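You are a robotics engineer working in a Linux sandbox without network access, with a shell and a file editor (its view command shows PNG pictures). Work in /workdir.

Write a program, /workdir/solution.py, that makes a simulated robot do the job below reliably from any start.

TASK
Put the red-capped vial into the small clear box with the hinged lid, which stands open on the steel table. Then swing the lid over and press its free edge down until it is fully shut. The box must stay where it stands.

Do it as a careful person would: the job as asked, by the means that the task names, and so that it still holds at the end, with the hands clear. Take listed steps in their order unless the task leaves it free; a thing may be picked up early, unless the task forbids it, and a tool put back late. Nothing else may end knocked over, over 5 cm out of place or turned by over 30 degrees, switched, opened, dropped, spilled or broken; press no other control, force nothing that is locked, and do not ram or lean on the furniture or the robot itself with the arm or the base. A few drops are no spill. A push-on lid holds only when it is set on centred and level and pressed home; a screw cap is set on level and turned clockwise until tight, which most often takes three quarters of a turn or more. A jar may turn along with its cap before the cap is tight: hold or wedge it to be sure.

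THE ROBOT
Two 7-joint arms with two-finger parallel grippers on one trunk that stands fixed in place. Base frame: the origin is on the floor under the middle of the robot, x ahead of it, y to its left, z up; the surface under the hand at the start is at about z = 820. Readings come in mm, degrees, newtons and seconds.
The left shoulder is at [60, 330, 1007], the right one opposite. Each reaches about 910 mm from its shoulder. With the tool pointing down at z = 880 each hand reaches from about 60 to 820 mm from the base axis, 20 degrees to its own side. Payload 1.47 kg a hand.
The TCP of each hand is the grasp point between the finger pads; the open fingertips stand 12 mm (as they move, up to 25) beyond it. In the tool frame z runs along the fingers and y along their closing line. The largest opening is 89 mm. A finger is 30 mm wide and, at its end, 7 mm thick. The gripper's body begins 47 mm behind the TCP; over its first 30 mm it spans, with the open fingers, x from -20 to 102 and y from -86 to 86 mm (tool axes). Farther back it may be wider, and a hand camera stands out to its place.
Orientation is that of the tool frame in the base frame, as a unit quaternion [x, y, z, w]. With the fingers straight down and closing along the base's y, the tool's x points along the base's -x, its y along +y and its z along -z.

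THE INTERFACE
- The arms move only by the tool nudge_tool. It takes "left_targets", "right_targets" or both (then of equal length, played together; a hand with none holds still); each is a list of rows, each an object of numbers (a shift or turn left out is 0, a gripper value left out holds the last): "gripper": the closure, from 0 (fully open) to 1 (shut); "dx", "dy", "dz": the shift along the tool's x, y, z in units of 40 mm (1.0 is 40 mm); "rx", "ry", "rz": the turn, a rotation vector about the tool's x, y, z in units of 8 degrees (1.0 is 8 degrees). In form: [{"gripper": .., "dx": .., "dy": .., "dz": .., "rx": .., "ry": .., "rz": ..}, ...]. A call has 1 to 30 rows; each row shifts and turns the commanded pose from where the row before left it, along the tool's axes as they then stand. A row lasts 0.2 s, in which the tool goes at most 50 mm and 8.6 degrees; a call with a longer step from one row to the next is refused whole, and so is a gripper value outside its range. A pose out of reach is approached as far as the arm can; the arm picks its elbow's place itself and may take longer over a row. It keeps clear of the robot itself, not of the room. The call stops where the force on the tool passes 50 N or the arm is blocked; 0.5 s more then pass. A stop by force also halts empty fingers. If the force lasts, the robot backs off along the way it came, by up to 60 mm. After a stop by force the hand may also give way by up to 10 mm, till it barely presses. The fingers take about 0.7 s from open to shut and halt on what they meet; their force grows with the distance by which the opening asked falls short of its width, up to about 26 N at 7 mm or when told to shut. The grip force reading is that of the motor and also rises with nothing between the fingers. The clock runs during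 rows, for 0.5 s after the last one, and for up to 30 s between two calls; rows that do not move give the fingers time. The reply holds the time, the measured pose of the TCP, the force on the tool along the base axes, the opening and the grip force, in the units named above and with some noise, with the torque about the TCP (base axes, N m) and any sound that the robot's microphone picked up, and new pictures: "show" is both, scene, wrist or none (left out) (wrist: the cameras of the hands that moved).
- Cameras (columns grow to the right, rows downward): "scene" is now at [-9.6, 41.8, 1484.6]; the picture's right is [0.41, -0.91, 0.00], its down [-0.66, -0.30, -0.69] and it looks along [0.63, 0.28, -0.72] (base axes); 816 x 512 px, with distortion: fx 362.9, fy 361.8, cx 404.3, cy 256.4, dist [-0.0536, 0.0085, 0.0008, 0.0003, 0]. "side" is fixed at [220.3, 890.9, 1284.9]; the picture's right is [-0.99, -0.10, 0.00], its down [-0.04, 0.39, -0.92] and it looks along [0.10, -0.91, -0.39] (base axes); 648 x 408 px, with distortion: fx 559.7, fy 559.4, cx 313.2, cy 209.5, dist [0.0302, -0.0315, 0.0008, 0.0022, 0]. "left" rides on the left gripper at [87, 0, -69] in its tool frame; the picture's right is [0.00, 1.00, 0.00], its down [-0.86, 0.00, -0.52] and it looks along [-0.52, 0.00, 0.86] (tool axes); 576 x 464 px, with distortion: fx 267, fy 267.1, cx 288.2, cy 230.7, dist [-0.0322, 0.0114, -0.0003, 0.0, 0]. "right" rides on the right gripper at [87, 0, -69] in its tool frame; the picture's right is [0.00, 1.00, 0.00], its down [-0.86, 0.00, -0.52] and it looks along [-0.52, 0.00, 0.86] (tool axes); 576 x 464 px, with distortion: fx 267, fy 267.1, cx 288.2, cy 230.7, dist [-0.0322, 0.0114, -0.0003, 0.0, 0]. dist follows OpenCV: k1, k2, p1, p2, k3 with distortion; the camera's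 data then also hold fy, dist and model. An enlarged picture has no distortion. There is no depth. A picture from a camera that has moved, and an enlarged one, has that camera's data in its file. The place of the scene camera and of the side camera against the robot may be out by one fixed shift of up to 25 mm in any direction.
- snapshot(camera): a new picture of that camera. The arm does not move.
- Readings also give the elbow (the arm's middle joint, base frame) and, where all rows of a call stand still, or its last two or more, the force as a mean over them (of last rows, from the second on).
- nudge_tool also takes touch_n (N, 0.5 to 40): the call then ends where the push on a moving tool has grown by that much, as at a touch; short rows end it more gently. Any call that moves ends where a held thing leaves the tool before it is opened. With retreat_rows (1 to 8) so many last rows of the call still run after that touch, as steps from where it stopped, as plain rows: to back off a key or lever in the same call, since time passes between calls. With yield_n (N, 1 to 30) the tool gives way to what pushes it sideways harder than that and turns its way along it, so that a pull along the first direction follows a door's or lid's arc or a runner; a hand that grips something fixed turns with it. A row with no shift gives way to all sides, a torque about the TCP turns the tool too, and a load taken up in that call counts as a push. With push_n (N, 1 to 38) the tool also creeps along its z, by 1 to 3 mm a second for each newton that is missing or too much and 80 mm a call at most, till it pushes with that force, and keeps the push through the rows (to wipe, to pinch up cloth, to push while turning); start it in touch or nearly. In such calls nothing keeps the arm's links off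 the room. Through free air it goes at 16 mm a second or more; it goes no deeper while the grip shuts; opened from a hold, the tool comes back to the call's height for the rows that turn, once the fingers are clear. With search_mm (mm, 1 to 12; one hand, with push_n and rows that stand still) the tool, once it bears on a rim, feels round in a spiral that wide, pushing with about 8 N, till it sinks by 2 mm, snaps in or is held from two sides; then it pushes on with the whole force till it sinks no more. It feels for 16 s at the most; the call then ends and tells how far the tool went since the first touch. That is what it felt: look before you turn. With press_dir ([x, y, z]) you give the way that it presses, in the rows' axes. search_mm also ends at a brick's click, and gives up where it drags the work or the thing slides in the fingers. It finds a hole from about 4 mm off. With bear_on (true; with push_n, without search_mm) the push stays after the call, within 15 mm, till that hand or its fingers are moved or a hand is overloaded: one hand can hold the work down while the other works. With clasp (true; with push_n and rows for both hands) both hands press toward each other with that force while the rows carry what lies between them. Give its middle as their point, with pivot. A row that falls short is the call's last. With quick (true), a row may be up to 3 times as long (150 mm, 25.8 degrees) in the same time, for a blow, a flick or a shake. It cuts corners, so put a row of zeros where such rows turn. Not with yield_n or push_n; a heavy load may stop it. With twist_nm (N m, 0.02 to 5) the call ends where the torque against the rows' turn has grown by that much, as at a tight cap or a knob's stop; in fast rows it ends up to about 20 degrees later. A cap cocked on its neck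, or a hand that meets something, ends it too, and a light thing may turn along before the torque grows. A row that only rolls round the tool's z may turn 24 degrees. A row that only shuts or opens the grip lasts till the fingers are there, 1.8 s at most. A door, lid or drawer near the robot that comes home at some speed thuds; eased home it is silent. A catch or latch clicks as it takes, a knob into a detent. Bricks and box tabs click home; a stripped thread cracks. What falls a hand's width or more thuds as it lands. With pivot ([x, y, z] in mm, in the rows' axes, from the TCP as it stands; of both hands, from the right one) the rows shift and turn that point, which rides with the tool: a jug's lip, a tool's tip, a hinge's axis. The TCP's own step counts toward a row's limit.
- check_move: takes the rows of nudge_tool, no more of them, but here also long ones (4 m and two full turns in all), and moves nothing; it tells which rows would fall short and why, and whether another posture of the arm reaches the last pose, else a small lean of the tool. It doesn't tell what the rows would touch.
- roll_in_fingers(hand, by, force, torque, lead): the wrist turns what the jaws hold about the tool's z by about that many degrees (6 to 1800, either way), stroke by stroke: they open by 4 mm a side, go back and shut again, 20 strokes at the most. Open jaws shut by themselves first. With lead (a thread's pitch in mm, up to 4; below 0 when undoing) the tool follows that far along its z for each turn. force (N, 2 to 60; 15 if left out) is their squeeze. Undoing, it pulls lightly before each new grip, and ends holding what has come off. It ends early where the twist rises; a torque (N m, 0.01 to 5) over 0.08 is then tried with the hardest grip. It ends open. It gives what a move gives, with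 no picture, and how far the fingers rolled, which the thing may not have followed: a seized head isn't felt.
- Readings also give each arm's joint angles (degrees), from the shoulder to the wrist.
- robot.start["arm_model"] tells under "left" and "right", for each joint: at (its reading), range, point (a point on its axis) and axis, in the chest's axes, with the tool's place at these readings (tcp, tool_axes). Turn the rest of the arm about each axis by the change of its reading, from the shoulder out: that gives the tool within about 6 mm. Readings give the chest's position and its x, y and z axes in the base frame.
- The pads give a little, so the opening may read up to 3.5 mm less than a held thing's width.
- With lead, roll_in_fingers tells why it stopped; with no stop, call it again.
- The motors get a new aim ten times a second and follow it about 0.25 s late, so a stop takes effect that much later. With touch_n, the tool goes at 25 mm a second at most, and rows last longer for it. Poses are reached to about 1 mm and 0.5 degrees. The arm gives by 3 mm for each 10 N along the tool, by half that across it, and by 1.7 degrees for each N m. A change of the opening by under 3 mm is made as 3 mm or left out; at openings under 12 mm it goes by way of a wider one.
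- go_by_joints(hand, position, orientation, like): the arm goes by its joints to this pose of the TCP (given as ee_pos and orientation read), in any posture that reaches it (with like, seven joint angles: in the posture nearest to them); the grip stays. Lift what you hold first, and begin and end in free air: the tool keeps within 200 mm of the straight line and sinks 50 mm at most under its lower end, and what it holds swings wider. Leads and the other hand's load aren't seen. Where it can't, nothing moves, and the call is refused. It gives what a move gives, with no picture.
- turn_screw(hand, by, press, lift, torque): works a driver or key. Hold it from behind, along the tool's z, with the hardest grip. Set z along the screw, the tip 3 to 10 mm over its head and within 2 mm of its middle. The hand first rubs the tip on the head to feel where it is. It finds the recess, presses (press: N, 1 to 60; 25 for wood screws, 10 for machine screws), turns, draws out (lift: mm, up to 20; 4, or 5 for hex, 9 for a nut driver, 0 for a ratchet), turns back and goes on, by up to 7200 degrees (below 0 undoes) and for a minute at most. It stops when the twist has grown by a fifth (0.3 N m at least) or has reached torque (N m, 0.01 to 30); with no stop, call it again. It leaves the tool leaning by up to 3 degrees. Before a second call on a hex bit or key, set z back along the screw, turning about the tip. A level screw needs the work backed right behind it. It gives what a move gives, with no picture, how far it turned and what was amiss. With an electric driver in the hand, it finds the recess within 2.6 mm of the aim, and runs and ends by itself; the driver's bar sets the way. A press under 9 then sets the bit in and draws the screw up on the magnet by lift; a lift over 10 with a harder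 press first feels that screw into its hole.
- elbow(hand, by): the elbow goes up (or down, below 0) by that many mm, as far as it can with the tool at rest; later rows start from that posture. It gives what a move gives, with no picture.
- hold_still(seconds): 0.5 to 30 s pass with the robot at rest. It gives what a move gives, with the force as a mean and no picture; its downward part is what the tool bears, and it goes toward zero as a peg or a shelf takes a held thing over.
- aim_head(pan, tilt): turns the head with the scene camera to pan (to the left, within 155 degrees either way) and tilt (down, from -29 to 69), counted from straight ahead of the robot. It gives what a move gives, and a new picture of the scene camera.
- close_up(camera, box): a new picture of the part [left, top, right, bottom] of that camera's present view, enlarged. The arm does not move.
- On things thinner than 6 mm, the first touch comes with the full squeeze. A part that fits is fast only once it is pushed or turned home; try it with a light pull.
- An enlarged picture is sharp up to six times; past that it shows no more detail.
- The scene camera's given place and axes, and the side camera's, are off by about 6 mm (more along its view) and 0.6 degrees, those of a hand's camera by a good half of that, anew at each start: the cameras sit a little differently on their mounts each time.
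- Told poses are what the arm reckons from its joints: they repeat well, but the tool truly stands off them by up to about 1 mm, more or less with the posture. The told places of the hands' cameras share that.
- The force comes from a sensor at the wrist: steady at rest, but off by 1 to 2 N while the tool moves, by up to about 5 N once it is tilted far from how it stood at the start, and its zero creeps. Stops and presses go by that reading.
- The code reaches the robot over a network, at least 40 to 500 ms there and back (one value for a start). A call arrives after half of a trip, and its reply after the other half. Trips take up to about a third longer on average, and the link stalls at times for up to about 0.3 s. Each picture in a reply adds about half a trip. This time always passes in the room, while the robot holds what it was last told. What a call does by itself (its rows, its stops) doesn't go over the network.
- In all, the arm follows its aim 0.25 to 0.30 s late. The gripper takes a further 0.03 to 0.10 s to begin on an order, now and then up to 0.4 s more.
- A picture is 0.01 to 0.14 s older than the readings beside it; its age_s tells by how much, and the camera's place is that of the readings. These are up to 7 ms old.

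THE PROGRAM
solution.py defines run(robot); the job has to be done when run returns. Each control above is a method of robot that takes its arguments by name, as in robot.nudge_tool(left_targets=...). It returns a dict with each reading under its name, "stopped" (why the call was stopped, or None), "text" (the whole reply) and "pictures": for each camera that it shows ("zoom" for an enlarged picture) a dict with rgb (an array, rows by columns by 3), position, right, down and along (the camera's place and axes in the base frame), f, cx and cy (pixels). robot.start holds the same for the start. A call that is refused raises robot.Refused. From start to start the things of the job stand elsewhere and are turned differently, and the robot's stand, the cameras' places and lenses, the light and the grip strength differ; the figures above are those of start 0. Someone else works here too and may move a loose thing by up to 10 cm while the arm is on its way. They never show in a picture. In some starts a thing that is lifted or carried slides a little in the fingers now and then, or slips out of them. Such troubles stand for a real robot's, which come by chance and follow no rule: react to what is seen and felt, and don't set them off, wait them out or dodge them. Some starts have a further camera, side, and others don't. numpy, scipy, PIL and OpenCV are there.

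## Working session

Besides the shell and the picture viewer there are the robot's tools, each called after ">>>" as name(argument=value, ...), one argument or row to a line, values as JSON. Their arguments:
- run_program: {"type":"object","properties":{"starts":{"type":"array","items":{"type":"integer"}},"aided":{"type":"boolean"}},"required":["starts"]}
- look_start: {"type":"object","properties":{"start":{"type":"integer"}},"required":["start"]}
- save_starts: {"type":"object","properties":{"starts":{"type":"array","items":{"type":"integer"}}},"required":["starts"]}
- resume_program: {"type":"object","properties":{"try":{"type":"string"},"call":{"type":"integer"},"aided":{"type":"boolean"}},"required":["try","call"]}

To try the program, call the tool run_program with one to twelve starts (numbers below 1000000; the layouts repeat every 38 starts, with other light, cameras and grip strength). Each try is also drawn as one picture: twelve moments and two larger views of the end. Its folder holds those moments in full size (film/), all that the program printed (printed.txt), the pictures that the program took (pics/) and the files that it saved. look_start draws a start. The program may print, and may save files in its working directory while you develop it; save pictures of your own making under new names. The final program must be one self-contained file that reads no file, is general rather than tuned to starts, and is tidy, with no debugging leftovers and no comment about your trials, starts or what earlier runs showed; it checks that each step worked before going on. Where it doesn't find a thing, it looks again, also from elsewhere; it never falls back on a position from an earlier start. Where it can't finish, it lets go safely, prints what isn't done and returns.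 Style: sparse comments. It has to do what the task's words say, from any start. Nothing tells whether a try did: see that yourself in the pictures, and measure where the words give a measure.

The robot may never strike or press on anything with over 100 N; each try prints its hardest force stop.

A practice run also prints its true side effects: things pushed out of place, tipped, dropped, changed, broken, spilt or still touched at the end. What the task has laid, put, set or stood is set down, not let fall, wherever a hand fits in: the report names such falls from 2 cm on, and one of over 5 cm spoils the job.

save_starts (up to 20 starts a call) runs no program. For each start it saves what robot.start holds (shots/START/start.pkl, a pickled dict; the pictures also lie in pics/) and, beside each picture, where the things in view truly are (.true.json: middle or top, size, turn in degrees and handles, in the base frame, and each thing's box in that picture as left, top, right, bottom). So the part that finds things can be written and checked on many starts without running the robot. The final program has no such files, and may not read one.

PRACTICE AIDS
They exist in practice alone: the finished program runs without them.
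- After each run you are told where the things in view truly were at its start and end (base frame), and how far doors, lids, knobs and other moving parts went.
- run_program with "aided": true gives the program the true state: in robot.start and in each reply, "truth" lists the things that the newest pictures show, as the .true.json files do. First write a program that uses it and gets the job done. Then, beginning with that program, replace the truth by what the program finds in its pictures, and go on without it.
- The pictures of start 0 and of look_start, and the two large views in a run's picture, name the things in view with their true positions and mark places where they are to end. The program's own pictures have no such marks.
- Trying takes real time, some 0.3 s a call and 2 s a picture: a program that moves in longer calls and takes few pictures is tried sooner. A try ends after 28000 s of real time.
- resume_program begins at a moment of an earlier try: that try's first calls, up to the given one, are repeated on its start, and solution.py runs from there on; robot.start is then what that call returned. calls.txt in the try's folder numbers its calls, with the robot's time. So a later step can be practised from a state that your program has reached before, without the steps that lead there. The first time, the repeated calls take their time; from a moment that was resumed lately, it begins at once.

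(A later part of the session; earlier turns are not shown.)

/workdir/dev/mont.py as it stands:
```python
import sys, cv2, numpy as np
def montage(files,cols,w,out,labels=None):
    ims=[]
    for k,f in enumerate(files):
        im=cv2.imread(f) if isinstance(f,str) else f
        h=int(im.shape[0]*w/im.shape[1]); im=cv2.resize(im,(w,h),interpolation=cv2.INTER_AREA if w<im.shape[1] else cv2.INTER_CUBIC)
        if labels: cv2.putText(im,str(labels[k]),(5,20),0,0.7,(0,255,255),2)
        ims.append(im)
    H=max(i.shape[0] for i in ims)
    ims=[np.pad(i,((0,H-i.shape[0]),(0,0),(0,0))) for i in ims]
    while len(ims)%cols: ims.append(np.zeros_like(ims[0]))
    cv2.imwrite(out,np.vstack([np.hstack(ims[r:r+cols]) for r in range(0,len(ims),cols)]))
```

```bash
        """Correct the camera's told place by where it sees the shut fingertips."""
        self.shut()
        view = self.look()
        tip = self.position + self.axes @ [FINGER_HALF - 0.9, 0, TIP - 0.9]
        scale = view.mm_per_pixel(tip)
        half = 6.7 / scale
        end = [(u, 0, 0, -1) for u in np.linspace(-0.8, 0.8, 15) * half]
        flanks = [(s * half, v, s, 0) for s in (-1, 1) for v in np.linspace(3, 14, 8)]
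        outline = np.array(end + flanks)
        shifts = np.stack(np.meshgrid(*[np.arange(-22, 22.1, 0.5)] * 2), -1).reshape(-1, 1, 2)
        inside, outside = (cv2.remap(view.tone, (view.project(tip) + shifts + outline[:, :2] + d * outline[:, 2:])
                                     .astype(np.float32), None, cv2.INTER_LINEAR) for d in (-1.5, 1.5))
        contrast = (outside - inside).mean(1)
        if contrast.max() > 0.15:
            self.lens_shift = np.append(-shifts[contrast.argmax(), 0] * scale, 0)
        self.open_to(89)


# ---------------------------------------------------------------- planning

@dataclass
class Grasp:
    tcp: np.ndarray
    axes: np.ndarray
    lean: float
    width: float
    opening: float
    vial: Vial

    @property
    def vial_offset(self):
        return (self.vial.middle - self.tcp) @ self.axes


def grasp_options(vial):
    """(yaw, lean, width, tip height, offset along the pads, penalty) of each way to hold the vial."""
    if vial.stands:
        for yaw in range(0, 360, 10):
            for lean in (0, 12, 24):
                yield yaw, lean, VIAL_WIDTH, 15, 0, lean / 8
        return
    along = np.degrees(np.arctan2(vial.axis[1], vial.axis[0]))
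    for turn in (0, 90, 180, 270):
        by_ends = turn % 180 > 0
        for lean in (0, 12):
            for offset in (0, -8, 8):
                yield (along + turn, lean, VIAL_LENGTH if by_ends else VIAL_WIDTH,
                       2 + FINGER_HALF * np.sin(np.radians(lean)), offset, lean / 6 + abs(offset) / 4 + 5 * by_ends)


def plan_grasp(hand, vial, box, next_twist):
    solid, plans = box_solid(box), []
    for yaw, lean, width, tip_height, offset, penalty in grasp_options(vial):
        twist = hand.twist_for(vial.middle, yaw)
        if abs(twist) > MAX_TWIST:
            continue
        axes = hand.within_reach(at_height(vial.middle, TABLE + 40), tool_axes(yaw, lean))
        grip_height = 24 if vial.stands else VIAL_WIDTH / 2
        pad = at_height(vial.middle, TABLE + grip_height) + heading(yaw) * offset
        tcp = pad + axes[:, 2] * ((tip_height - grip_height) / axes[2, 2] - TIP)
        for play in (10, 6):
            opening = width + 2 * play
            gap = clearances(solid, tcp, axes, opening).min()
            crowding = np.maximum(1 - clearances(vial.clutter, tcp, axes, opening) / 8, 0).sum()
            cost = (penalty + (10 - play) / 2 + 1.5 * max(12 - gap, 0) + 2.5 * np.log1p(crowding)
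                    + abs(twist - next_twist) / 90)
            if gap > 1.5:
                plans.append((cost, Grasp(tcp, axes, lean, width, opening, vial)))
    return min(plans, key=lambda plan: plan[0])[1] if plans else None


def plan_release(hand, grasp, box):
    """Tool pose that sets the held vial on the floor of the box with the most room all round."""
    solid, plans = box_solid(box), []
    front = hand.yaw_near(box.middle, box.pose[2] - 90)
    axes = hand.within_reach(box.middle, tool_axes(front, grasp.lean))
    height = grasp.vial.middle[2] - TABLE + BOX_FLOOR
    for y in range(-10, 11):
        tcp = to_world([0, y, height], box.pose) - axes @ grasp.vial_offset
        ends = np.outer([-1, 1], grasp.vial.axis @ grasp.axes) * VIAL_LENGTH / 2 + grasp.vial_offset
        vial_gap = BOX_HALF[1] - 7 - np.abs(to_box(tcp + ends @ axes.T, box.pose)[:, 1]).max()
        plans.append((min(clearances(solid, tcp, axes, grasp.width + 12).min(), vial_gap) - 0.05 * abs(y), tcp))
    gap, tcp = max(plans, key=lambda plan: plan[0])
    return (tcp, axes) if gap > 2 else None


def lid_sweep(start):
    """Places of the shut fingertips, in the box frame, that take the lid from this angle almost home."""
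    height = HINGE_Z + 52
    path = []
    if start > 80:
        first = lid_point(0, TAB_LENGTH, max(start, 90))[1] + 8
        path = [[0, y, height] for y in np.arange(first, HINGE_Y + 3, -5)]
    for angle in np.arange(min(start + 12, 90), 5, -4):
        path.append(lid_point(0, 61 - angle / 10, angle))
    return np.array(path) + [0, FINGER_HALF, 0]


# ---------------------------------------------------------------- the job

class Job:
    def __init__(self, robot):
        self.link = Link(robot)
        self.hands = [Hand(self.link, name) for name in ("left", "right")]
        pictures = robot.start["pictures"]
        self.overview = [hand.view_of(pictures[hand.name]) for hand in self.hands] + [View(pictures["scene"])]
        self.box = None
        self.grasp = None
        self.holder = None
        self.to_do = ["the vial is not in the box", "the lid is not shut"]

    def other(self, hand):
        return self.hands[hand is self.hands[0]]

    def nearest_hand(self, *points):
        return min(self.hands, key=lambda hand: hand.span_to(*points))

    def hover(self, hand, point, yaw):
        self.other(hand).park()
        arrived = hand.travel(point, tool_axes(yaw))
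        if arrived and hand.lens_shift is None:
            hand.calibrate()
        return arrived

    def overviews(self):
        """Sets of views of the table: the one at hand, then new ones from ever other places."""
        yield self.overview
        for x, y, pan, tilt in ((400, 170, 0, 52), (520, 330, 25, 48), (520, 150, -25, 48)):
            views = []
            for hand in self.hands:
                point = np.array([x, y * hand.side, TABLE + 270])
                self.other(hand).park()
                hand.travel(point, tool_axes(hand.yaw_carried_to(point)))
                views.append(hand.look())
                hand.park()
            views.append(View(self.link.call("aim_head", pan=pan, tilt=tilt)["pictures"]["scene"]))
            self.overview = views
            yield views

    def inspect_box(self, hand, pose, lid=LID_OPEN):
        """Find the box near this pose, from over its front."""
        for _ in range(4):
            point = at_height(to_world([0, 25, 0], pose), TRAVEL + 15)
            if not self.hover(hand, point, hand.yaw_near(point, pose[2] - 90)):
                return None
            boxes = find_boxes(hand.look(), pose[:2] - 130, pose[:2] + 130, lid, 1.5)
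            if not boxes or boxes[0].score < BOX_MATCH - 0.12:
                return None
            box = boxes[0]
            if distance(box.pose, pose) < 35 and abs(wrap(box.pose[2] - pose[2])) < 25:
                return box if box.score > BOX_MATCH else None
            pose = box.pose
        return None

    def find_box(self, hand=None):
        if self.box:
            box = self.inspect_box(hand or self.nearest_hand(self.box.middle), self.box.pose, self.box.lid)
            if box:
                self.box = box
                return
        for views in self.overviews():
            for pose in box_hints(views):
                box = self.inspect_box(self.nearest_hand(pose), pose)
                if box:
                    self.box = box
                    return
        raise Unfinished("the box was not found")

    def inspect_vial(self, hand, place, turn=0):
        """Find the vial near this place, from two points of view."""
        for _ in range(3):
            yaw = hand.yaw_near(place, hand.yaw_carried_to(place) - np.sign(hand.twist) * turn)
            views = []
            for offset in (-40, 40):
                point = at_height(place, TRAVEL) + heading(yaw + 90) * offset
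                if not self.hover(hand, point, hand.yaw_near(point, yaw)):
                    return None
                views.append(hand.look())
            vial = read_vial(views)
            if vial is None or distance(vial.cap, place) < 50 or hand.span_to(vial.cap) > EASY_REACH + 40:
                return vial
            place = vial.cap
        return None

    def hand_for(self, place):
        """The hand that reaches both this place and the box, else the one nearest to the place."""
        hand = self.nearest_hand(place, self.box.middle)
        return hand if hand.span_to(place, self.box.middle) < EASY_REACH else self.nearest_hand(place)

    def vial_places(self, last_seen):
        if last_seen is not None:
            yield last_seen
        for views in self.overviews():
            yield from vial_hints(views)

    def find_vial(self, last_seen):
        for place in self.vial_places(last_seen):
            for turn in (0, 100):
                hand = self.hand_for(place)
                vial = self.inspect_vial(hand, place, turn)
                if vial and hand.span_to(vial.cap) > EASY_REACH and hand is not self.hand_for(vial.cap):
                    hand = self.hand_for(vial.cap)
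                    vial = self.inspect_vial(hand, vial.cap)
                if vial:
                    return hand, vial
        raise Unfinished("the vial was not found")

    @staticmethod
    def cap_shift(hand, cap):
        """How far the cap is seen from where it is expected, or None if it is not there."""
        view = hand.look()
        seen = [view.on_plane(spot.pixel, cap[2]) - cap for spot in red_spots(view)
                if spot.length * view.mm_per_pixel(cap) > 0.55 * CAP_WIDTH]
        shift = min(seen, key=np.linalg.norm, default=None)
        return shift if shift is not None and np.linalg.norm(shift) < 8 else None

    def pick(self, hand, vial):
        next_twist = hand.twist_for(self.box.middle, self.box.pose[2] - 90)
        grasp = plan_grasp(hand, vial, self.box, next_twist)
        if grasp is None:
            raise Unfinished("the fingers do not fit round the vial where it is")
        back = -grasp.axes[:, 2]
        hand.open_to(grasp.opening)
        if not hand.travel(grasp.tcp + back * (TRAVEL - grasp.tcp[2]) / back[2], grasp.axes):
            return False
        for above in (85, 35, 0):
            shift = self.cap_shift(hand, vial.cap)
            if shift is None or not hand.slide(grasp.tcp + back * above, touch_n=4):
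                return False
        if self.cap_shift(hand, vial.cap) is None:
            return False
        hand.shut()
        if abs(hand.opening - grasp.width + 1) > 4:
            hand.open_to(grasp.opening)
            return False
        self.holder, self.grasp = hand, grasp
        return hand.slide(hand.position + back * 12, 4) and self.still_held()

    def still_held(self):
        if self.holder and self.holder.opening < self.grasp.width - 7:
            self.holder = None
        return self.holder is not None

    def set_down(self, tcp):
        """Lower the vial along the fingers until it bears on what is under it, then let go."""
        hand = self.holder
        along = hand.axes[:, 2]
        if hand.slide(tcp - along * 22, touch_n=4):
            hand.slide(tcp + along * 4, 1.5, touch_n=2.5)
            if self.still_held() and hand.position[2] > tcp[2] + 2.5:
                hand.slide(tcp + along * 4, 1.5, touch_n=4)
        if not self.still_held() or hand.position[2] > tcp[2] + 19:
            return False
        hand.open_to(self.grasp.width + 12)
        self.holder = None
        hand.slide(hand.position - along * 30, 8)
        return True

    def carry_to(self, tcp, axes):
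        back = -axes[:, 2]
        arrived = self.holder.travel(tcp + back * (TRAVEL - tcp[2]) / back[2], axes, 30)
        return self.still_held() and arrived

    def box_is_still_there(self, hand):
        pose, score = LineMatcher(hand.look()).refine(dots(BODY_LINES, 5), self.box.pose)
        if score < BOX_MATCH - 0.1:
            return False
        self.box.pose = pose
        return True

    def put_in_box(self):
        hand = self.holder
        for _ in range(4):
            if not self.still_held():
                return
            release = plan_release(hand, self.grasp, self.box)
            if release is None:
                raise Unfinished("the hand does not fit into the box")
            if not self.carry_to(*release):
                continue
            if self.box_is_still_there(hand):
                tcp, _ = plan_release(hand, self.grasp, self.box) or release
                back = -hand.axes[:, 2]
                hand.slide(tcp + back * (hand.position[2] - tcp[2]) / back[2])
                if hand.slide(tcp + back * 65, touch_n=4) and self.box_is_still_there(hand) and self.set_down(tcp):
                    return
            if self.still_held():
                self.find_box(hand)
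        raise Unfinished("the vial could not be lowered into the box")

    def pass_on(self, vial):
        """Set the vial down on bare table where the other hand can take it to the box."""
        hand, grasp = self.holder, self.grasp
        line = [vial.middle + (self.box.middle - vial.middle) * t for t in np.linspace(0, 1, 30)]
        line = [p for p in line if distance(p, self.box.middle) > 130]
        middle = min(line, key=lambda p: max(h.span_to(p) for h in self.hands), default=vial.middle)
        axes = tool_axes(hand.yaw_carried_to(middle), grasp.lean)
        if not self.carry_to(at_height(middle, TABLE + 40), axes):
            return middle
        clutter = clutter_near([hand.look()], middle)
        clutter = np.r_[clutter[clutter[:, 2] < TABLE + 10], box_solid(self.box)]
        spot = max(line, default=middle, key=lambda p: min(np.hypot(*(clutter - p)[:, :2].T).min(), 70)
                   - 0.7 * distance(p, middle))
        tcp = at_height(spot, vial.middle[2]) - axes @ grasp.vial_offset
        if self.carry_to(tcp, axes) and not self.set_down(tcp) and self.still_held():
            raise Unfinished("the vial could not be set down on the way")
        return spot

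    def put_vial_in(self):
        last_seen = None
        for _ in range(12):
            hand, vial = self.find_vial(last_seen)
            last_seen = vial.cap
            if distance(vial.cap, self.box.middle) < 60:
                self.find_box(hand)
                if self.box.holds(vial.cap):
                    self.to_do.pop(0)
                    return
            if not self.pick(hand, vial):
                continue
            if hand.span_to(self.box.middle) > max(EASY_REACH, self.other(hand).span_to(self.box.middle)):
                last_seen = self.pass_on(vial)
            else:
                self.put_in_box()
                last_seen = hand.position
        raise Unfinished("the vial could not be brought into the box")

    def swing_and_press(self, hand):
        """Push the lid over with the shut fingers; True if it was felt to bear on the rim."""
        pose = self.box.pose
        path = to_world(lid_sweep(self.box.lid), pose) + TIP * UP
        home = to_world(np.add(lid_point(0, 61, 0), [0, FINGER_HALF, TIP]), pose)
        axes = tool_axes(hand.yaw_near(path[0], hand.yaw_near(home, pose[2] - 90)))
        hand.shut()
        if not (hand.travel(at_height(path[0], TRAVEL), axes) and self.box_is_still_there(hand)
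                and hand.slide(path[0], touch_n=3) and hand.follow([(p, axes) for p in path], touch_n=5)):
            return False
        felt = not hand.slide(home - 6 * UP, 1.0, touch_n=9)
        pressed = felt and abs(hand.position[2] - home[2]) < 3.5
        hand.slide(hand.position + 15 * UP, 4)
        return pressed

    def check_lid(self, hand):
        point = at_height(self.box.middle + heading(hand.yaw) * -15, TRAVEL)
        hand.travel(point, tool_axes(hand.yaw_near(point, hand.yaw)))
        matcher = LineMatcher(hand.look())
        pose, score = matcher.refine(dots(BODY_LINES, 5), self.box.pose)
        if score > BOX_MATCH - 0.15:
            self.box = Box(pose, score, matcher.lid_angle(pose))
        else:
            self.find_box(hand)

    def shut_lid(self):
        for _ in range(4):
            hand = self.nearest_hand(self.box.middle, self.box.behind_lid)
            self.other(hand).park()
            self.check_lid(hand)
            pressed = self.swing_and_press(hand)
            self.check_lid(hand)
            if pressed and self.box.lid < 6:
                self.to_do.pop(0)
                return
        raise Unfinished("the lid could not be pressed home")

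    def let_go(self):
        """Put a vial that is still held back where it was taken, and clear both hands."""
        if self.still_held():
            hand = self.holder
            if not (self.carry_to(self.grasp.tcp, self.grasp.axes) and self.set_down(self.grasp.tcp)):
                hand.open_to(self.grasp.opening)
        for hand in self.hands:
            hand.rise(TRAVEL + 40)


def run(robot):
    job = Job(robot)
    try:
        job.find_box()
        job.put_vial_in()
        job.shut_lid()
        print("Done: the vial is in the box and the lid is shut.")
    except Unfinished as reason:
        print(f"Not done ({reason}): {' and '.join(job.to_do)}.")
    try:
        job.let_go()
    except Unfinished as reason:
        print(f"The hands could not be cleared: {reason}.")
E
cp solution.py dev/main.py
cat > dev/dbg.py <<'E'


# ======== dev tracing
def _f(x):
    if isinstance(x,Hand): return x.name
    if isinstance(x,Box): return f'Box({np.round(x.pose,1)} s={x.score:.2f} lid={x.lid})'
    if isinstance(x,Vial): return f'Vial({np.round(x.cap,1)} ax={np.round(x.axis,2)} n={len(x.clutter)})'
    if isinstance(x,Grasp): return f'Grasp({np.round(x.tcp,1)} yaw={yaw_and_tilt(x.axes)[0]:.0f} lean={x.lean} w={x.width} o={x.opening})'
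    if isinstance(x,np.ndarray): return str(np.round(x,1)) if x.size<4 else '[..]'
    if isinstance(x,(tuple,list)): return '('+','.join(_f(y) for y in x[:4])+')'
    if isinstance(x,float): return f'{x:.2f}'
    if isinstance(x,(View,Job,LineMatcher)): return ''
    return str(x)
_n=[0]; _log=[]
def _p(*a): _log.append(' '.join(map(str,a)))
def _trace(owner,name,static=False):
    g=globals(); fn=g[name] if owner is None else getattr(owner,name)
    def w(*a,**k):
        r=fn(*a,**k); _p(f'#{_n[0]} {name}',_f(a),'->',_f(r)); return r
    if owner is None: g[name]=w
    else: setattr(owner,name,staticmethod(w) if static else w)
for _x in ('box_hints','vial_hints','locate_cap','read_vial','plan_grasp','plan_release'):
    if _x in globals(): _trace(None,_x)
for _x in ('inspect_box','pick','set_down','put_in_box','pass_on','swing_and_press','box_is_still_there','carry_to','check_lid'):
    if hasattr(Job,_x): _trace(Job,_x)
_trace(Job,'cap_shift',True); _trace(LineMatcher,'lid_angle')
_fb=find_boxes
def find_boxes(v,lo,hi,*a):
    r=_fb(v,lo,hi,*a)
    if r and hi[0]-lo[0]<400:
        o=[b for b in r if distance(b.pose,r[0].pose)>8 or abs(wrap(b.pose[2]-r[0].pose[2]))>10]
        _p(f'#{_n[0]} find_boxes',_f(r[0]),'next',_f(o[0]) if o else None)
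    return r
_rf=LineMatcher.refine
def _refine(s,m,p):
    r=_rf(s,m,p)
    import sys
    if sys._getframe(1).f_code.co_name not in('find_boxes','<listcomp>'): _p(f'#{_n[0]}   refine',_f(r))
    return r
LineMatcher.refine=_refine
_cal=Hand.calibrate
def _c(s): _cal(s); _p(f'#{_n[0]} calibrate',s.name,s.lens_shift)
Hand.calibrate=_c
_call=Link.call
def _lc(s,c,**k):
    _n[0]+=1
    r=_call(s,c,**k); st=s.state
    h='left' if 'left_targets' in k else 'right' if 'right_targets' in k else None
    heard=[l for l in r['text'].split('\n') if l.startswith('heard')]
    if h: _p(f'#{_n[0]}     mv',h,len(k[h+'_targets']),k.get('touch_n',''),st[h+'_ee_pos'],'F',st[h+'_contact_force'],'w',st[h+'_width'],'J7',st[h+'_joint angles'][6],'t',st['clock'],(r['stopped'] or '')[:110],heard or '')
    if r.get('truth') and c=='snapshot':
        T={}
        for t in r['truth']: T.setdefault(t['name'],{}).update(t)
        v,b,l=T.get('red-capped vial',{}),T.get('lidded sample box',{}),T.get('sample box lid',{})
        _p(f'#{_n[0]}       TRUE vial',v.get('centre'),v.get('tilt'),'box',b.get('centre',b.get('top')),b.get('yaw'),'lid',l.get('now'))
    return r
Link.call=_lc
_run=run
def run(robot):
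    try: _run(robot)
    finally: open('trace.txt','w').write('\n'.join(_log)+'\n')
E
cat > dev/mk.sh <<'E'
#!/bin/sh
cd /workdir
if [ "$1" = clean ]; then cp dev/main.py solution.py; else cat dev/main.py dev/dbg.py $1 > solution.py; fi
python3 -c "import ast;ast.parse(open('solution.py').read())" && wc -l solution.py
E
chmod +x dev/mk.sh; dev/mk.sh
cd dev; cat > t_hints.py <<'E'
import pickle,json,time
from main import *
class R: Refused=Exception
for i in range(38):
    r=R(); r.start=pickle.load(open(f'../shots/{i}/start.pkl','rb'))
    T={x['name']:x for x in json.load(open(f'../shots/{i}/pics/000_scene.true.json'))['things']}
    b=T['lidded sample box']; c=b.get('centre',b.get('top')); j=Job(r); t=time.time()
    bh=box_hints(j.overview); vh=vial_hints(j.overview)
    print(i,[(round(distance(p,c)),round(wrap(p[2]-b['yaw']))) for p in bh],[round(distance(p,T['red-capped vial']['centre'])) for p in vh],round(time.time()-t,1))
E
python3 t_hints.py
```

```text
1027 solution.py
0 [(3, 0), (447, -72), (406, -156)] [2] 1.6
1 [(3, -1), (320, -6), (74, 82)] [4] 1.6
2 [(4, 0), (223, 80), (408, -13)] [3] 1.6
3 [(2, 0), (325, 176), (238, 177)] [5] 1.6
4 [(10, 0), (217, -175), (159, -177)] [13] 1.6
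5 [(3, 2), (174, -76), (358, -172)] [6] 1.6
6 [(3, 2), (769, 50), (231, 46)] [9] 1.6
7 [(12, 2), (267, 60), (203, 59)] [8] 1.6
8 [(5, 0), (591, 138), (448, 138)] [2] 1.6
9 [(8, 0), (368, 110), (216, 114)] [3] 1.6
10 [(5, 0), (692, 136), (413, 133)] [8] 1.6
11 [(6, -2), (232, 152), (147, 157)] [12] 1.6
12 [(1, 0), (191, -111), (246, -98)] [2] 1.7
13 [(6, 0), (332, 174), (118, 178)] [7] 1.6
14 [(2, 0), (580, -82), (76, 98)] [2] 1.6
15 [(4, 0), (335, -174), (164, 180)] [1] 1.6
16 [(3, 0), (281, -96), (209, -94)] [2, 410] 1.6
17 [(6, 2), (293, -42), (515, -131)] [6] 1.6
18 [(5, 0), (497, 178), (113, -82)] [7, 388] 1.6
19 [(6, 0), (212, -110), (229, -102)] [6] 1.6
20 [(6, 0), (200, 141), (222, 148)] [3] 1.6
21 [(4, 0), (632, 109), (221, 108)] [4] 1.6
22 [(6, 0), (220, -48), (132, -39)] [6] 1.6
23 [(5, -3), (177, 52), (104, 54)] [3] 1.6
24 [(6, -178), (196, -138), (277, -139)] [3] 1.6
25 [(2, 1), (267, -42), (196, -41)] [9] 1.6
26 [(4, 0), (276, 56), (169, 53)] [5] 1.6
27 [(2, 0), (417, -102), (496, 12)] [1] 1.6
28 [(4, 0), (405, 134), (322, 134)] [2] 1.6
29 [(5, 1), (164, -2), (188, 10)] [10] 1.6
30 [(4, 0), (355, -116), (159, -116)] [3] 1.6
31 [(6, -1), (310, -126), (411, -34)] [4] 1.6
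32 [(4, 0), (451, -124), (304, 143)] [3] 1.6
33 [(1, 0), (276, 12), (353, 111)] [4] 1.6
34 [(2, -1), (253, -121), (375, 60)] [3] 1.6
35 [(3, 0), (231, 135), (504, 28)] [1] 1.6
36 [(2, 0), (231, 157), (299, 160)] [5] 1.6
37 [(8, 0), (413, -148), (458, -144)] [8] 1.6
```

>>> run_program(
  starts=[1,4,2],
  aided=true,
)

```text
start 1: the program ran to its end; ended at 136 s after 90 calls; force stops 0; side effects: none; picture: runs/006_start1/film.png
truly, at the start (base frame, mm): red-capped vial middle [531.0, -78.0, 839.0], turned -2.0 degrees; lidded sample box top [556.0, -18.0, 823.0], turned 6.0 degrees; sample box lid middle [552.0, 28.0, 900.0], turned to 110.1 degrees (shut 0.0, open 115.0); front dust flap middle [588.0, 170.0, 873.0], turned to 112.0 degrees (shut 0.0, open 150.0); packed vial middle [610.0, 163.0, 841.0], turned -75.0 degrees; carton lid middle [654.0, 145.0, 877.0], turned to 125.0 degrees (shut 0.0, open 165.0); packed vial middle [608.0, 180.0, 841.0], turned 153.0 degrees; lidded sample box middle [556.0, -18.0, 843.0], turned 6.0 degrees; packed vial middle [631.0, 165.0, 841.0], turned -37.0 degrees; packed vial middle [629.0, 182.0, 841.0], turned 81.0 degrees; flip-off cap middle [632.0, 255.0, 856.0], turned -90.0 degrees; rear dust flap middle [672.0, 70.0, 873.0], turned to 118.0 degrees (shut 0.0, open 150.0); packed vial middle [652.0, 166.0, 841.0], turned 126.0 degrees; packed vial middle [651.0, 183.0, 841.0], turned 39.0 degrees; filled carton middle [652.0, 175.0, 840.0], turned -86.0 degrees; green-capped vial middle [632.0, 255.0, 837.0], turned -90.0 degrees
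truly, at the end (base frame, mm): red-capped vial middle [556.0, -24.0, 843.0], turned 4.0 degrees; lidded sample box top [558.0, -21.0, 823.0], turned 5.0 degrees; sample box lid middle [558.0, -23.0, 868.0], turned to -0.0 degrees (shut 0.0, open 115.0); lidded sample box middle [558.0, -21.0, 843.0], turned 5.0 degrees; front dust flap middle [663.0, -59.0, 873.0], turned to 112.0 degrees (shut 0.0, open 150.0); carton lid middle [697.0, 3.0, 877.0], turned to 125.0 degrees (shut 0.0, open 165.0); rear dust flap middle [672.0, 70.0, 873.0], turned to 118.0 degrees (shut 0.0, open 150.0); empty carton middle [667.0, 5.0, 840.0], turned -4.0 degrees; carton lid middle [654.0, 145.0, 877.0], turned to 125.0 degrees (shut 0.0, open 165.0); front dust flap middle [588.0, 170.0, 873.0], turned to 112.0 degrees (shut 0.0, open 150.0); packed vial middle [631.0, 165.0, 841.0], turned -37.0 degrees; packed vial middle [608.0, 180.0, 841.0], turned 153.0 degrees; packed vial middle [652.0, 166.0, 841.0], turned 126.0 degrees; packed vial middle [629.0, 182.0, 841.0], turned 81.0 degrees; filled carton middle [652.0, 175.0, 840.0], turned -86.0 degrees; packed vial middle [674.0, 168.0, 841.0], turned 77.0 degrees
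truly, parts that move: sample box lid turns from 0 (shut) to 115 (open) degrees: 110.1 at the start, -0 to 110.1 on the way, -0 at the end; front dust flap turns from 0 (shut) to 150 (open) degrees: 112 at the start, 112 to 112 on the way, 112 at the end; carton lid turns from 0 (shut) to 165 (open) degrees: 125 at the start, 125 to 125 on the way, 125 at the end; rear dust flap turns from 0 (shut) to 150 (open) degrees: 118 at the start, 118 to 118 on the way, 118 at the end; front dust flap turns from 0 (shut) to 150 (open) degrees: 112 at the start, 112 to 112 on the way, 112 at the end; front dust flap turns from 0 (shut) to 150 (open) degrees: 112 at the start, 112 to 112 on the way, 112 at the end; front dust flap turns from 0 (shut) to 150 (open) degrees: 112 at the start, 112 to 112 on the way, 112 at the end; carton lid turns from 0 (shut) to 165 (open) degrees: 125 at the start, 125 to 125 on the way, 125 at the end
Not done (the lid could not be pressed home): the lid is not shut.

start 4: the program ran to its end; ended at 102 s after 63 calls; force stops 0; side effects: none; picture: runs/006_start4/film.png
truly, at the start (base frame, mm): red-capped vial middle [491.0, -165.0, 839.0], turned -40.0 degrees; lidded sample box top [416.0, -113.0, 823.0], turned -93.0 degrees; sample box lid middle [462.0, -115.0, 900.0], turned to 110.1 degrees (shut 0.0, open 115.0); lidded sample box middle [416.0, -113.0, 843.0], turned -93.0 degrees; front dust flap middle [626.0, -109.0, 873.0], turned to 112.0 degrees (shut 0.0, open 150.0); transparent box middle [630.0, -230.0, 847.0], turned -88.0 degrees; vial rack middle [625.0, -375.0, 829.0], turned -90.0 degrees; front dust flap middle [551.0, 120.0, 873.0], turned to 112.0 degrees (shut 0.0, open 150.0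); carton lid middle [660.0, -47.0, 877.0], turned to 125.0 degrees (shut 0.0, open 165.0); tool drawer middle [487.0, -218.0, 700.0], slid to 0.0 (shut 0.0, open 300.0); empty carton middle [630.0, -45.0, 840.0], turned -4.0 degrees; carton lid middle [617.0, 95.0, 877.0], turned to 125.0 degrees (shut 0.0, open 165.0); packed vial middle [573.0, 113.0, 841.0], turned -75.0 degrees; reject tray middle [625.0, -485.0, 842.0], turned -93.0 degrees; packed vial middle [571.0, 130.0, 841.0], turned 153.0 degrees; capless vial middle [655.0, -468.0, 841.0], turned -90.0 degrees
truly, at the end (base frame, mm): red-capped vial middle [418.0, -112.0, 843.0], turned 156.0 degrees; lidded sample box top [417.0, -112.0, 823.0], turned -93.0 degrees; sample box lid middle [415.0, -112.0, 868.0], turned to -0.0 degrees (shut 0.0, open 115.0); lidded sample box middle [417.0, -112.0, 843.0], turned -93.0 degrees; front dust flap middle [626.0, -109.0, 873.0], turned to 112.0 degrees (shut 0.0, open 150.0); carton lid middle [660.0, -47.0, 877.0], turned to 125.0 degrees (shut 0.0, open 165.0); empty carton middle [630.0, -45.0, 840.0], turned -4.0 degrees; rear dust flap middle [635.0, 20.0, 873.0], turned to 118.0 degrees (shut 0.0, open 150.0); transparent box middle [630.0, -230.0, 847.0], turned -88.0 degrees; front dust flap middle [551.0, 120.0, 873.0], turned to 112.0 degrees (shut 0.0, open 150.0); carton lid middle [617.0, 95.0, 877.0], turned to 125.0 degrees (shut 0.0, open 165.0); packed vial middle [573.0, 113.0, 841.0], turned -75.0 degrees; packed vial middle [594.0, 115.0, 841.0], turned -37.0 degrees; packed vial middle [571.0, 130.0, 841.0], turned 153.0 degrees; front dust flap middle [561.0, 461.0, 873.0], turned to 112.0 degrees (shut 0.0, open 150.0); packed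 vial middle [592.0, 132.0, 841.0], turned 81.0 degrees
truly, parts that move: sample box lid turns from 0 (shut) to 115 (open) degrees: 110.1 at the start, -0 to 110.1 on the way, -0 at the end; front dust flap turns from 0 (shut) to 150 (open) degrees: 112 at the start, 112 to 112 on the way, 112 at the end; front dust flap turns from 0 (shut) to 150 (open) degrees: 112 at the start, 112 to 112 on the way, 112 at the end; carton lid turns from 0 (shut) to 165 (open) degrees: 125 at the start, 125 to 125 on the way, 125 at the end; tool drawer slides from 0 (shut) to 300 (open) mm: 0 at the start, 0 to 0 on the way, 0 at the end; carton lid turns from 0 (shut) to 165 (open) degrees: 125 at the start, 125 to 125 on the way, 125 at the end; front dust flap turns from 0 (shut) to 150 (open) degrees: 112 at the start, 112 to 112 on the way, 112 at the end; carton lid turns from 0 (shut) to 165 (open) degrees: 125 at the start, 125 to 125 on the way, 125 at the end
Done: the vial is in the box and the lid is shut.

start 2: the program ran to its end; ended at 175 s after 117 calls; force stops 0; side effects: none; picture: runs/006_start2/film.png
truly, at the start (base frame, mm): red-capped vial middle [539.0, -215.0, 839.0], turned -159.0 degrees; lidded sample box top [458.0, 289.0, 823.0], turned 13.0 degrees; sample box lid middle [447.0, 334.0, 900.0], turned to 110.1 degrees (shut 0.0, open 115.0); front dust flap middle [665.0, 170.0, 873.0], turned to 112.0 degrees (shut 0.0, open 150.0); lidded sample box middle [458.0, 289.0, 843.0], turned 13.0 degrees; front dust flap middle [740.0, -59.0, 873.0], turned to 112.0 degrees (shut 0.0, open 150.0); rear dust flap middle [749.0, 70.0, 873.0], turned to 118.0 degrees (shut 0.0, open 150.0); carton lid middle [731.0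, 145.0, 877.0], turned to 125.0 degrees (shut 0.0, open 165.0); packed vial middle [687.0, 163.0, 841.0], turned -75.0 degrees; packed vial middle [685.0, 180.0, 841.0], turned 153.0 degrees; carton lid middle [774.0, 3.0, 877.0], turned to 125.0 degrees (shut 0.0, open 165.0); packed vial middle [708.0, 165.0, 841.0], turned -37.0 degrees; empty carton middle [744.0, 5.0, 840.0], turned -4.0 degrees; packed vial middle [706.0, 182.0, 841.0], turned 81.0 degrees; packed vial middle [729.0, 166.0, 841.0], turned 126.0 degrees; packed vial middle [728.0, 183.0, 841.0], turned 39.0 degrees
truly, at the end (base frame, mm): red-capped vial middle [460.0, 276.0, 843.0], turned -104.0 degrees; lidded sample box top [458.0, 289.0, 823.0], turned 13.0 degrees; sample box lid middle [447.0, 334.0, 900.0], turned to 110.1 degrees (shut 0.0, open 115.0); lidded sample box middle [458.0, 289.0, 843.0], turned 13.0 degrees; front dust flap middle [665.0, 170.0, 873.0], turned to 112.0 degrees (shut 0.0, open 150.0); flip-off cap middle [709.0, 255.0, 856.0], turned -90.0 degrees; packed vial middle [685.0, 180.0, 841.0], turned 153.0 degrees; green-capped vial middle [709.0, 255.0, 837.0], turned -90.0 degrees; packed vial middle [687.0, 163.0, 841.0], turned -75.0 degrees; packed vial middle [706.0, 182.0, 841.0], turned 81.0 degrees; front dust flap middle [675.0, 511.0, 873.0], turned to 112.0 degrees (shut 0.0, open 150.0); carton drawer middle [537.0, 264.0, 700.0], slid to 0.0 (shut 0.0, open 300.0); packed vial middle [708.0, 165.0, 841.0], turned -37.0 degrees; carton lid middle [731.0, 145.0, 877.0], turned to 125.0 degrees (shut 0.0, open 165.0); packed vial middle [728.0, 183.0, 841.0], turned 39.0 degrees; filled carton middle [729.0, 175.0, 840.0], turned -86.0 degrees
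truly, parts that move: sample box lid turns from 0 (shut) to 115 (open) degrees: 110.1 at the start, 110.1 to 110.1 on the way, 110.1 at the end; front dust flap turns from 0 (shut) to 150 (open) degrees: 112 at the start, 112 to 112 on the way, 112 at the end; front dust flap turns from 0 (shut) to 150 (open) degrees: 112 at the start, 112 to 112 on the way, 112 at the end; rear dust flap turns from 0 (shut) to 150 (open) degrees: 118 at the start, 118 to 118 on the way, 118 at the end; carton lid turns from 0 (shut) to 165 (open) degrees: 125 at the start, 125 to 125 on the way, 125 at the end; carton lid turns from 0 (shut) to 165 (open) degrees: 125 at the start, 125 to 125 on the way, 125 at the end; carton drawer slides from 0 (shut) to 300 (open) mm: 0 at the start, 0 to 0 on the way, 0 at the end; front dust flap turns from 0 (shut) to 150 (open) degrees: 112 at the start, 112 to 112 on the way, 112 at the end
Not done (the lid could not be pressed home): the lid is not shut.
```

```bash
cd /workdir; grep -v "mv " runs/006_start1/trace.txt | cut -c1-170 | head -52; echo; sed -n '/lid_angle/,$p' runs/006_start1/trace.txt | grep "mv " | head -12 | cut -c1-170; echo ---- 2; sed -n '/lid_angle/,$p' runs/006_start2/trace.txt | head -16 | cut -c1-220
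```

```text
#0 box_hints ((,,)) -> ([557.  -15.5   5. ],[ 617.  -332.5    0. ],[626.   5.  88.])
#5       TRUE vial [531.0, -78.0, 839.0] 0 box [556.0, -18.0, 843.0] 6.0 lid 110.1
#6 calibrate right [ 0.87447022 -1.74894043  0.        ]
#7       TRUE vial [531.0, -78.0, 839.0] 0 box [556.0, -18.0, 843.0] 6.0 lid 110.1
#7 find_boxes Box([555.  -18.    5.5] s=0.81 lid=110.0) next Box([677.5 -10.   85.5] s=0.57 lid=110.0)
#7 inspect_box (,right,[557.  -15.5   5. ]) -> Box([555.  -18.    5.5] s=0.81 lid=110.0)
#7 vial_hints ((,,)) -> ([535.1 -77.6 854.5])
#9       TRUE vial [531.0, -78.0, 839.0] 0 box [556.0, -18.0, 843.0] 6.0 lid 110.1
#11       TRUE vial [531.0, -78.0, 839.0] 0 box [556.0, -18.0, 843.0] 6.0 lid 110.1
#11 locate_cap ((,)) -> [530.  -76.5 851.6]
#11 read_vial ((,)) -> Vial([530.  -76.5 854.5] ax=[0. 0. 1.] n=994)
#11 plan_grasp (right,Vial([530.  -76.5 854.5] ax=[0. 0. 1.] n=994),Box([555.  -18.    5.5] s=0.81 lid=110.0),-116.72) -> Grasp([530.  -79.7 859. ] yaw=-90 lean=12 w=16.0
#14       TRUE vial [531.0, -78.0, 839.0] 0 box [556.0, -18.0, 843.0] 6.0 lid 110.1
#14 cap_shift (right,[530.  -76.5 854.5]) -> [ 0.1 -1.2  0. ]
#16       TRUE vial [531.0, -78.0, 839.0] 0 box [556.0, -18.0, 843.0] 6.0 lid 110.1
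#16 cap_shift (right,[530.  -76.5 854.5]) -> [ 0.1 -1.3  0. ]
#18       TRUE vial [531.0, -78.0, 839.0] 0 box [556.0, -18.0, 843.0] 6.0 lid 110.1
#18 cap_shift (right,[530.  -76.5 854.5]) -> [ 0.4 -1.9  0. ]
#20       TRUE vial [531.0, -78.0, 839.0] 0 box [556.0, -18.0, 843.0] 6.0 lid 110.1
#20 cap_shift (right,[530.  -76.5 854.5]) -> [ 0.4 -3.8  0. ]
#22 pick (,right,Vial([530.  -76.5 854.5] ax=[0. 0. 1.] n=994)) -> True
#22 plan_release (right,Grasp([530.  -79.7 859. ] yaw=-90 lean=12 w=16.0 o=36.0),Box([555.  -18.    5.5] s=0.81 lid=110.0)) -> ([555.3 -21.2 862.5],[..])
#24 carry_to (,[555.3 -21.2 862.5],[..]) -> True
#25       TRUE vial [557.0, -47.0, 974.0] 1 box [556.0, -18.0, 843.0] 6.0 lid 110.1
#25   refine ([554.  -19.5   4.5],0.82)
#25 box_is_still_there (,right) -> True
#25 plan_release (right,Grasp([530.  -79.7 859. ] yaw=-90 lean=12 w=16.0 o=36.0),Box([554.  -19.5   4.5] s=0.81 lid=110.0)) -> ([554.2 -22.7 862.5],[..])
#28       TRUE vial [555.0, -34.0, 906.0] 1 box [556.0, -18.0, 843.0] 6.0 lid 110.1
#28   refine ([556. -18.   5.],0.79)
#28 box_is_still_there (,right) -> True
#32 set_down (,[554.2 -22.7 862.5]) -> True
#32 put_in_box () -> None
#35       TRUE vial [554.0, -21.0, 843.0] 0 box [556.0, -18.0, 843.0] 6.0 lid 110.1
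#37       TRUE vial [554.0, -21.0, 843.0] 0 box [556.0, -18.0, 843.0] 6.0 lid 110.1
#37 locate_cap ((,)) -> [552.7 -20.1 855.5]
#37 read_vial ((,)) -> Vial([552.7 -20.1 854.5] ax=[0. 0. 1.] n=1344)
#39       TRUE vial [554.0, -21.0, 843.0] 0 box [556.0, -18.0, 843.0] 6.0 lid 110.1
#39 find_boxes Box([555.5 -18.    6. ] s=0.83 lid=110.0) next Box([677.  -10.5  86. ] s=0.57 lid=110.0)
#39 inspect_box (,right,[556. -18.   5.],110.00) -> Box([555.5 -18.    6. ] s=0.83 lid=110.0)
#42       TRUE vial [554.0, -21.0, 843.0] 0 box [556.0, -18.0, 843.0] 6.0 lid 110.1
#42   refine ([555. -16.   6.],0.88)
#42 lid_angle (,[555. -16.   6.]) -> 116.00
#42 check_lid (,left) -> None
#45       TRUE vial [554.0, -21.0, 843.0] 0 box [556.0, -18.0, 843.0] 6.0 lid 110.1
#45   refine ([554.5 -19.5   6. ],0.91)
#45 box_is_still_there (,left) -> True
#50 swing_and_press (,left) -> True
#53       TRUE vial [555.0, -22.0, 843.0] 0 box [557.0, -19.0, 843.0] 6.0 lid -0.0
#53   refine ([557. -20.   6.],0.70)
#53 lid_angle (,[557. -20.   6.]) -> 8.00
#53 check_lid (,left) -> None
#55       TRUE vial [555.0, -22.0, 843.0] 0 box [557.0, -19.0, 843.0] 6.0 lid -0.0

#43     mv left 1  [564.4, -6.0, 995.4] F [-0.4, -0.1, 0.2] w 0.0 J7 -94.5 t 65.6  
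#44     mv left 7  [544.9, 75.2, 995.7] F [-0.4, -0.1, -0.1] w 0.0 J7 -58.3 t 67.6  
#46     mv left 3 3 [545.4, 74.9, 943.3] F [-0.3, -0.2, 0.5] w 0.0 J7 -58.6 t 70.5  
#47     mv left 30 5 [556.8, -26.6, 903.6] F [-0.5, -0.3, 0.7] w 0.0 J7 -51.2 t 77.1  
#48     mv left 1 5 [556.6, -27.6, 899.4] F [-0.4, -0.1, 0.3] w 0.0 J7 -51.1 t 77.9  
#49     mv left 13 9 [558.3, -29.1, 893.5] F [-0.4, 0.4, 1.1] w 0.0 J7 -51.0 t 81.5 stopped in row 13 (left hand): the force on the tool changed by as much as was asked; 
#50     mv left 4  [557.0, -28.1, 908.0] F [0.0, -0.1, 0.1] w 0.0 J7 -50.9 t 82.9  
#51     mv left 5  [557.4, -28.4, 994.2] F [-0.1, 0.0, -0.2] w 0.0 J7 -50.2 t 84.6  
#52     mv left 1  [552.4, -5.0, 995.4] F [0.0, 0.0, -0.4] w 0.0 J7 -51.7 t 85.4  
#54     mv left 1  [555.8, -4.5, 995.2] F [-0.5, -0.3, 0.5] w 0.0 J7 -51.9 t 86.5  
#56     mv left 1  [555.8, -4.5, 995.7] F [-0.4, -0.1, 0.4] w 0.0 J7 -51.9 t 87.7  
#57     mv left 1  [557.6, -27.4, 994.6] F [-0.6, -0.3, 0.2] w 0.0 J7 -49.7 t 88.7  
---- 2
#70 lid_angle (,[457.  290.5  12. ]) -> 58.00
#70 check_lid (,left) -> None
#71     mv left 1  [454.5, 306.7, 995.3] F [0.1, 0.6, -0.1] w 0.0 J7 -63.8 t 107.9  
#72     mv left 1  [450.7, 320.6, 995.1] F [-0.4, 0.6, 0.0] w 0.0 J7 -65.5 t 108.7  
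#73       TRUE vial [460.0, 276.0, 843.0] 0 box [458.0, 289.0, 843.0] 13.0 lid 110.1
#73   refine ([457.5 291.5  13. ],0.86)
#73 box_is_still_there (,left) -> True
#74     mv left 3 3 [450.1, 321.6, 943.1] F [0.0, 0.6, 0.2] w 0.0 J7 -66.5 t 111.5  
#75     mv left 17 5 [459.6, 278.8, 899.8] F [-0.1, 0.2, -0.1] w 0.0 J7 -64.9 t 115.5  
#76     mv left 13 9 [459.9, 277.8, 886.8] F [-0.1, 0.6, 0.1] w 0.0 J7 -65.6 t 118.7  
#77     mv left 4  [460.2, 277.5, 901.6] F [0.1, 0.4, -0.2] w 0.0 J7 -64.8 t 120.1  
#77 swing_and_press (,left) -> False
#78     mv left 5  [459.8, 277.8, 995.4] F [0.2, 0.1, 0.3] w 0.0 J7 -62.1 t 121.7  
#79     mv left 1  [454.0, 306.1, 994.8] F [-0.4, 0.1, -0.2] w 0.0 J7 -64.6 t 122.5  
#80       TRUE vial [460.0, 276.0, 843.0] 0 box [458.0, 289.0, 843.0] 13.0 lid 110.1
#80   refine ([457.  291.5  12. ],0.84)
```

```bash
cd /workdir; grep -E "lid_angle|calibrate|pass_on|find_boxes|read_vial" runs/006_start2/trace.txt | cut -c1-150; cd dev; python3 -c "
from mont import *
montage(['../runs/006_start1/pics/042_left.png','../runs/006_start1/pics/053_left.png','../runs/006_start2/pics/070_left.png'],3,576,'m1.png')
"
```

```text
#5 calibrate left [ 1.96605414 -0.43690092  0.        ]
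#6 find_boxes Box([457.5 291.   13. ] s=0.71 lid=110.0) next Box([458.5 292.5 194. ] s=0.57 lid=110.0)
#11 calibrate right [1.09378521 1.96881338 0.        ]
#14 read_vial ((,)) -> Vial([ 537.9 -215.   854.5] ax=[0. 0. 1.] n=283)
#34 pass_on (,Vial([ 537.9 -215.   854.5] ax=[0. 0. 1.] n=283)) -> [504.6  -5.6 850.2]
#40 read_vial ((,)) -> Vial([508.1  -1.  854.5] ax=[0. 0. 1.] n=116)
#66 read_vial ((,)) -> Vial([459.7 281.  854.5] ax=[0. 0. 1.] n=743)
#68 find_boxes Box([457.5 291.5  13. ] s=0.72 lid=110.0) next Box([457.5 291.5 193.5] s=0.53 lid=110.0)
#70 lid_angle (,[457.  290.5  12. ]) -> 58.00
#80 lid_angle (,[457.  291.5  12. ]) -> 58.00
#82 lid_angle (,[457.5 291.   12. ]) -> 59.00
#92 lid_angle (,[457.5 291.   12. ]) -> 58.00
#94 lid_angle (,[457.5 291.   12. ]) -> 58.00
#104 lid_angle (,[457.  291.5  12.5]) -> 58.00
#106 lid_angle (,[457.5 291.   12.5]) -> 59.00
#116 lid_angle (,[457.5 291.   12.5]) -> 58.00[ WARN:0@0.007] global loadsave.cpp:275 findDecoder imread_('../runs/006_start1/pics/042_left.png'): can't open/read file: check file path/integrity
Traceback (most recent call last):
  File "<string>", line 3, in <module>
    montage(['../runs/006_start1/pics/042_left.png','../runs/006_start1/pics/053_left.png','../runs/006_start2/pics/070_left.png'],3,576,'m1.png')
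    ~~~~~~~^^^^^^^^^^^^^^^^^^^^^^^^^^^^^^^^^^^^^^^^^^^^^^^^^^^^^^^^^^^^^^^^^^^^^^^^^^^^^^^^^^^^^^^^^^^^^^^^^^^^^^^^^^^^^^^^^^^^^^^^^^^^^^^^^^^^^^^
  File "/workdir/dev/mont.py", line 6, in montage
    h=int(im.shape[0]*w/im.shape[1]); im=cv2.resize(im,(w,h),interpolation=cv2.INTER_AREA if w<im.shape[1] else cv2.INTER_CUBIC)
          ^^^^^^^^
AttributeError: 'NoneType' object has no attribute 'shape'
```

View /workdir/dev/m1.png

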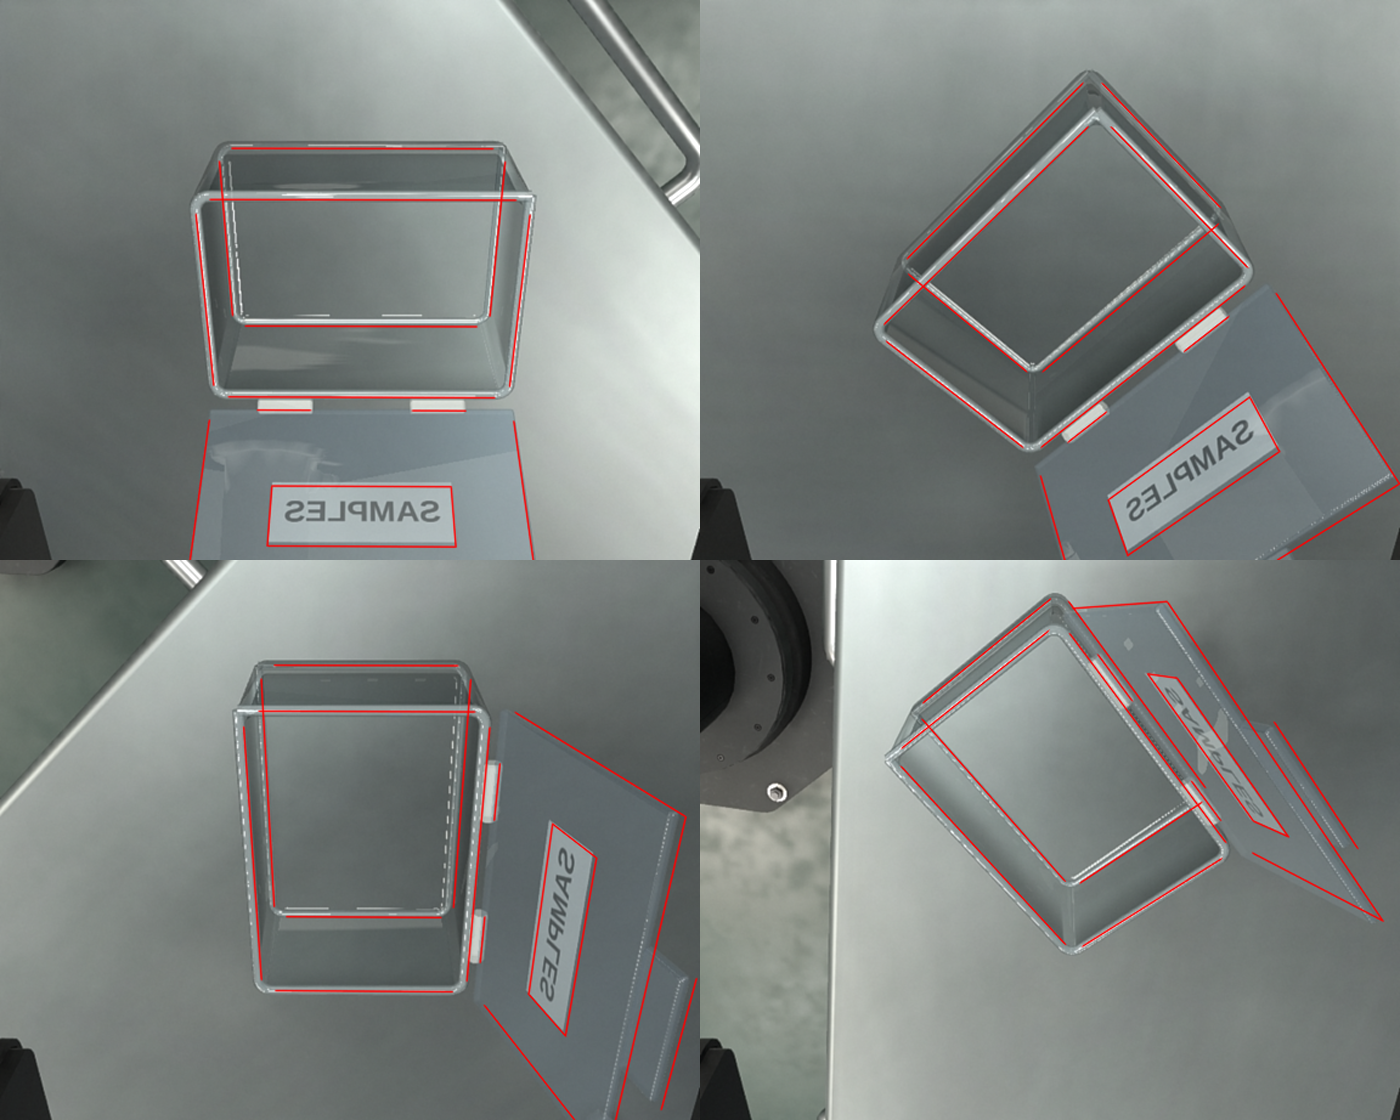

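```bash
cd /workdir; ls runs/006_start1/pics/*.png | xargs -n1 basename | tr '\n' ' '; echo; ls runs/006_start2/pics/*.png | xargs -n1 basename | tr '\n' ' '; grep snapshot runs/006_start1/calls.txt | cut -d' ' -f1 | tr '\n' ' '
```

```text
000_left.png 000_right.png 000_scene.png 000_side.png 006_right.png 009_right.png 011_right.png 013_right.png 017_right.png 019_right.png 022_right.png 024_right.png 030_right.png 034_right.png 043_right.png 045_right.png 047_right.png 051_left.png 055_left.png 065_left.png 067_left.png 071_left.png 080_left.png 082_left.png 085_left.png 094_left.png 096_left.png 100_left.png 108_left.png 
000_left.png 000_right.png 000_scene.png 000_side.png 005_left.png 007_left.png 012_right.png 015_right.png 017_right.png 022_right.png 025_right.png 027_right.png 029_right.png 036_right.png 048_left.png 050_left.png 054_left.png 056_left.png 059_left.png 061_left.png 067_left.png 071_left.png 080_left.png 082_left.png 084_left.png 086_left.png 090_left.png 099_left.png 101_left.png 104_left.png 113_left.png 115_left.png 118_left.png 126_left.png 129_left.png 132_left.png 140_left.png 5 7 9 11 14 16 18 20 25 28 35 37 39 42 45 53 55 58 65 67 70 77 79 82 89 
```

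```bash
cd /workdir/dev; python3 -c "
from mont import *
montage([cv2.imread(f)[60:400,120:460] for f in ['../runs/006_start1/pics/051_left.png','../runs/006_start1/pics/065_left.png','../runs/006_start2/pics/086_left.png']],3,500,'m1.png')
"
```

```text
(no output)
```

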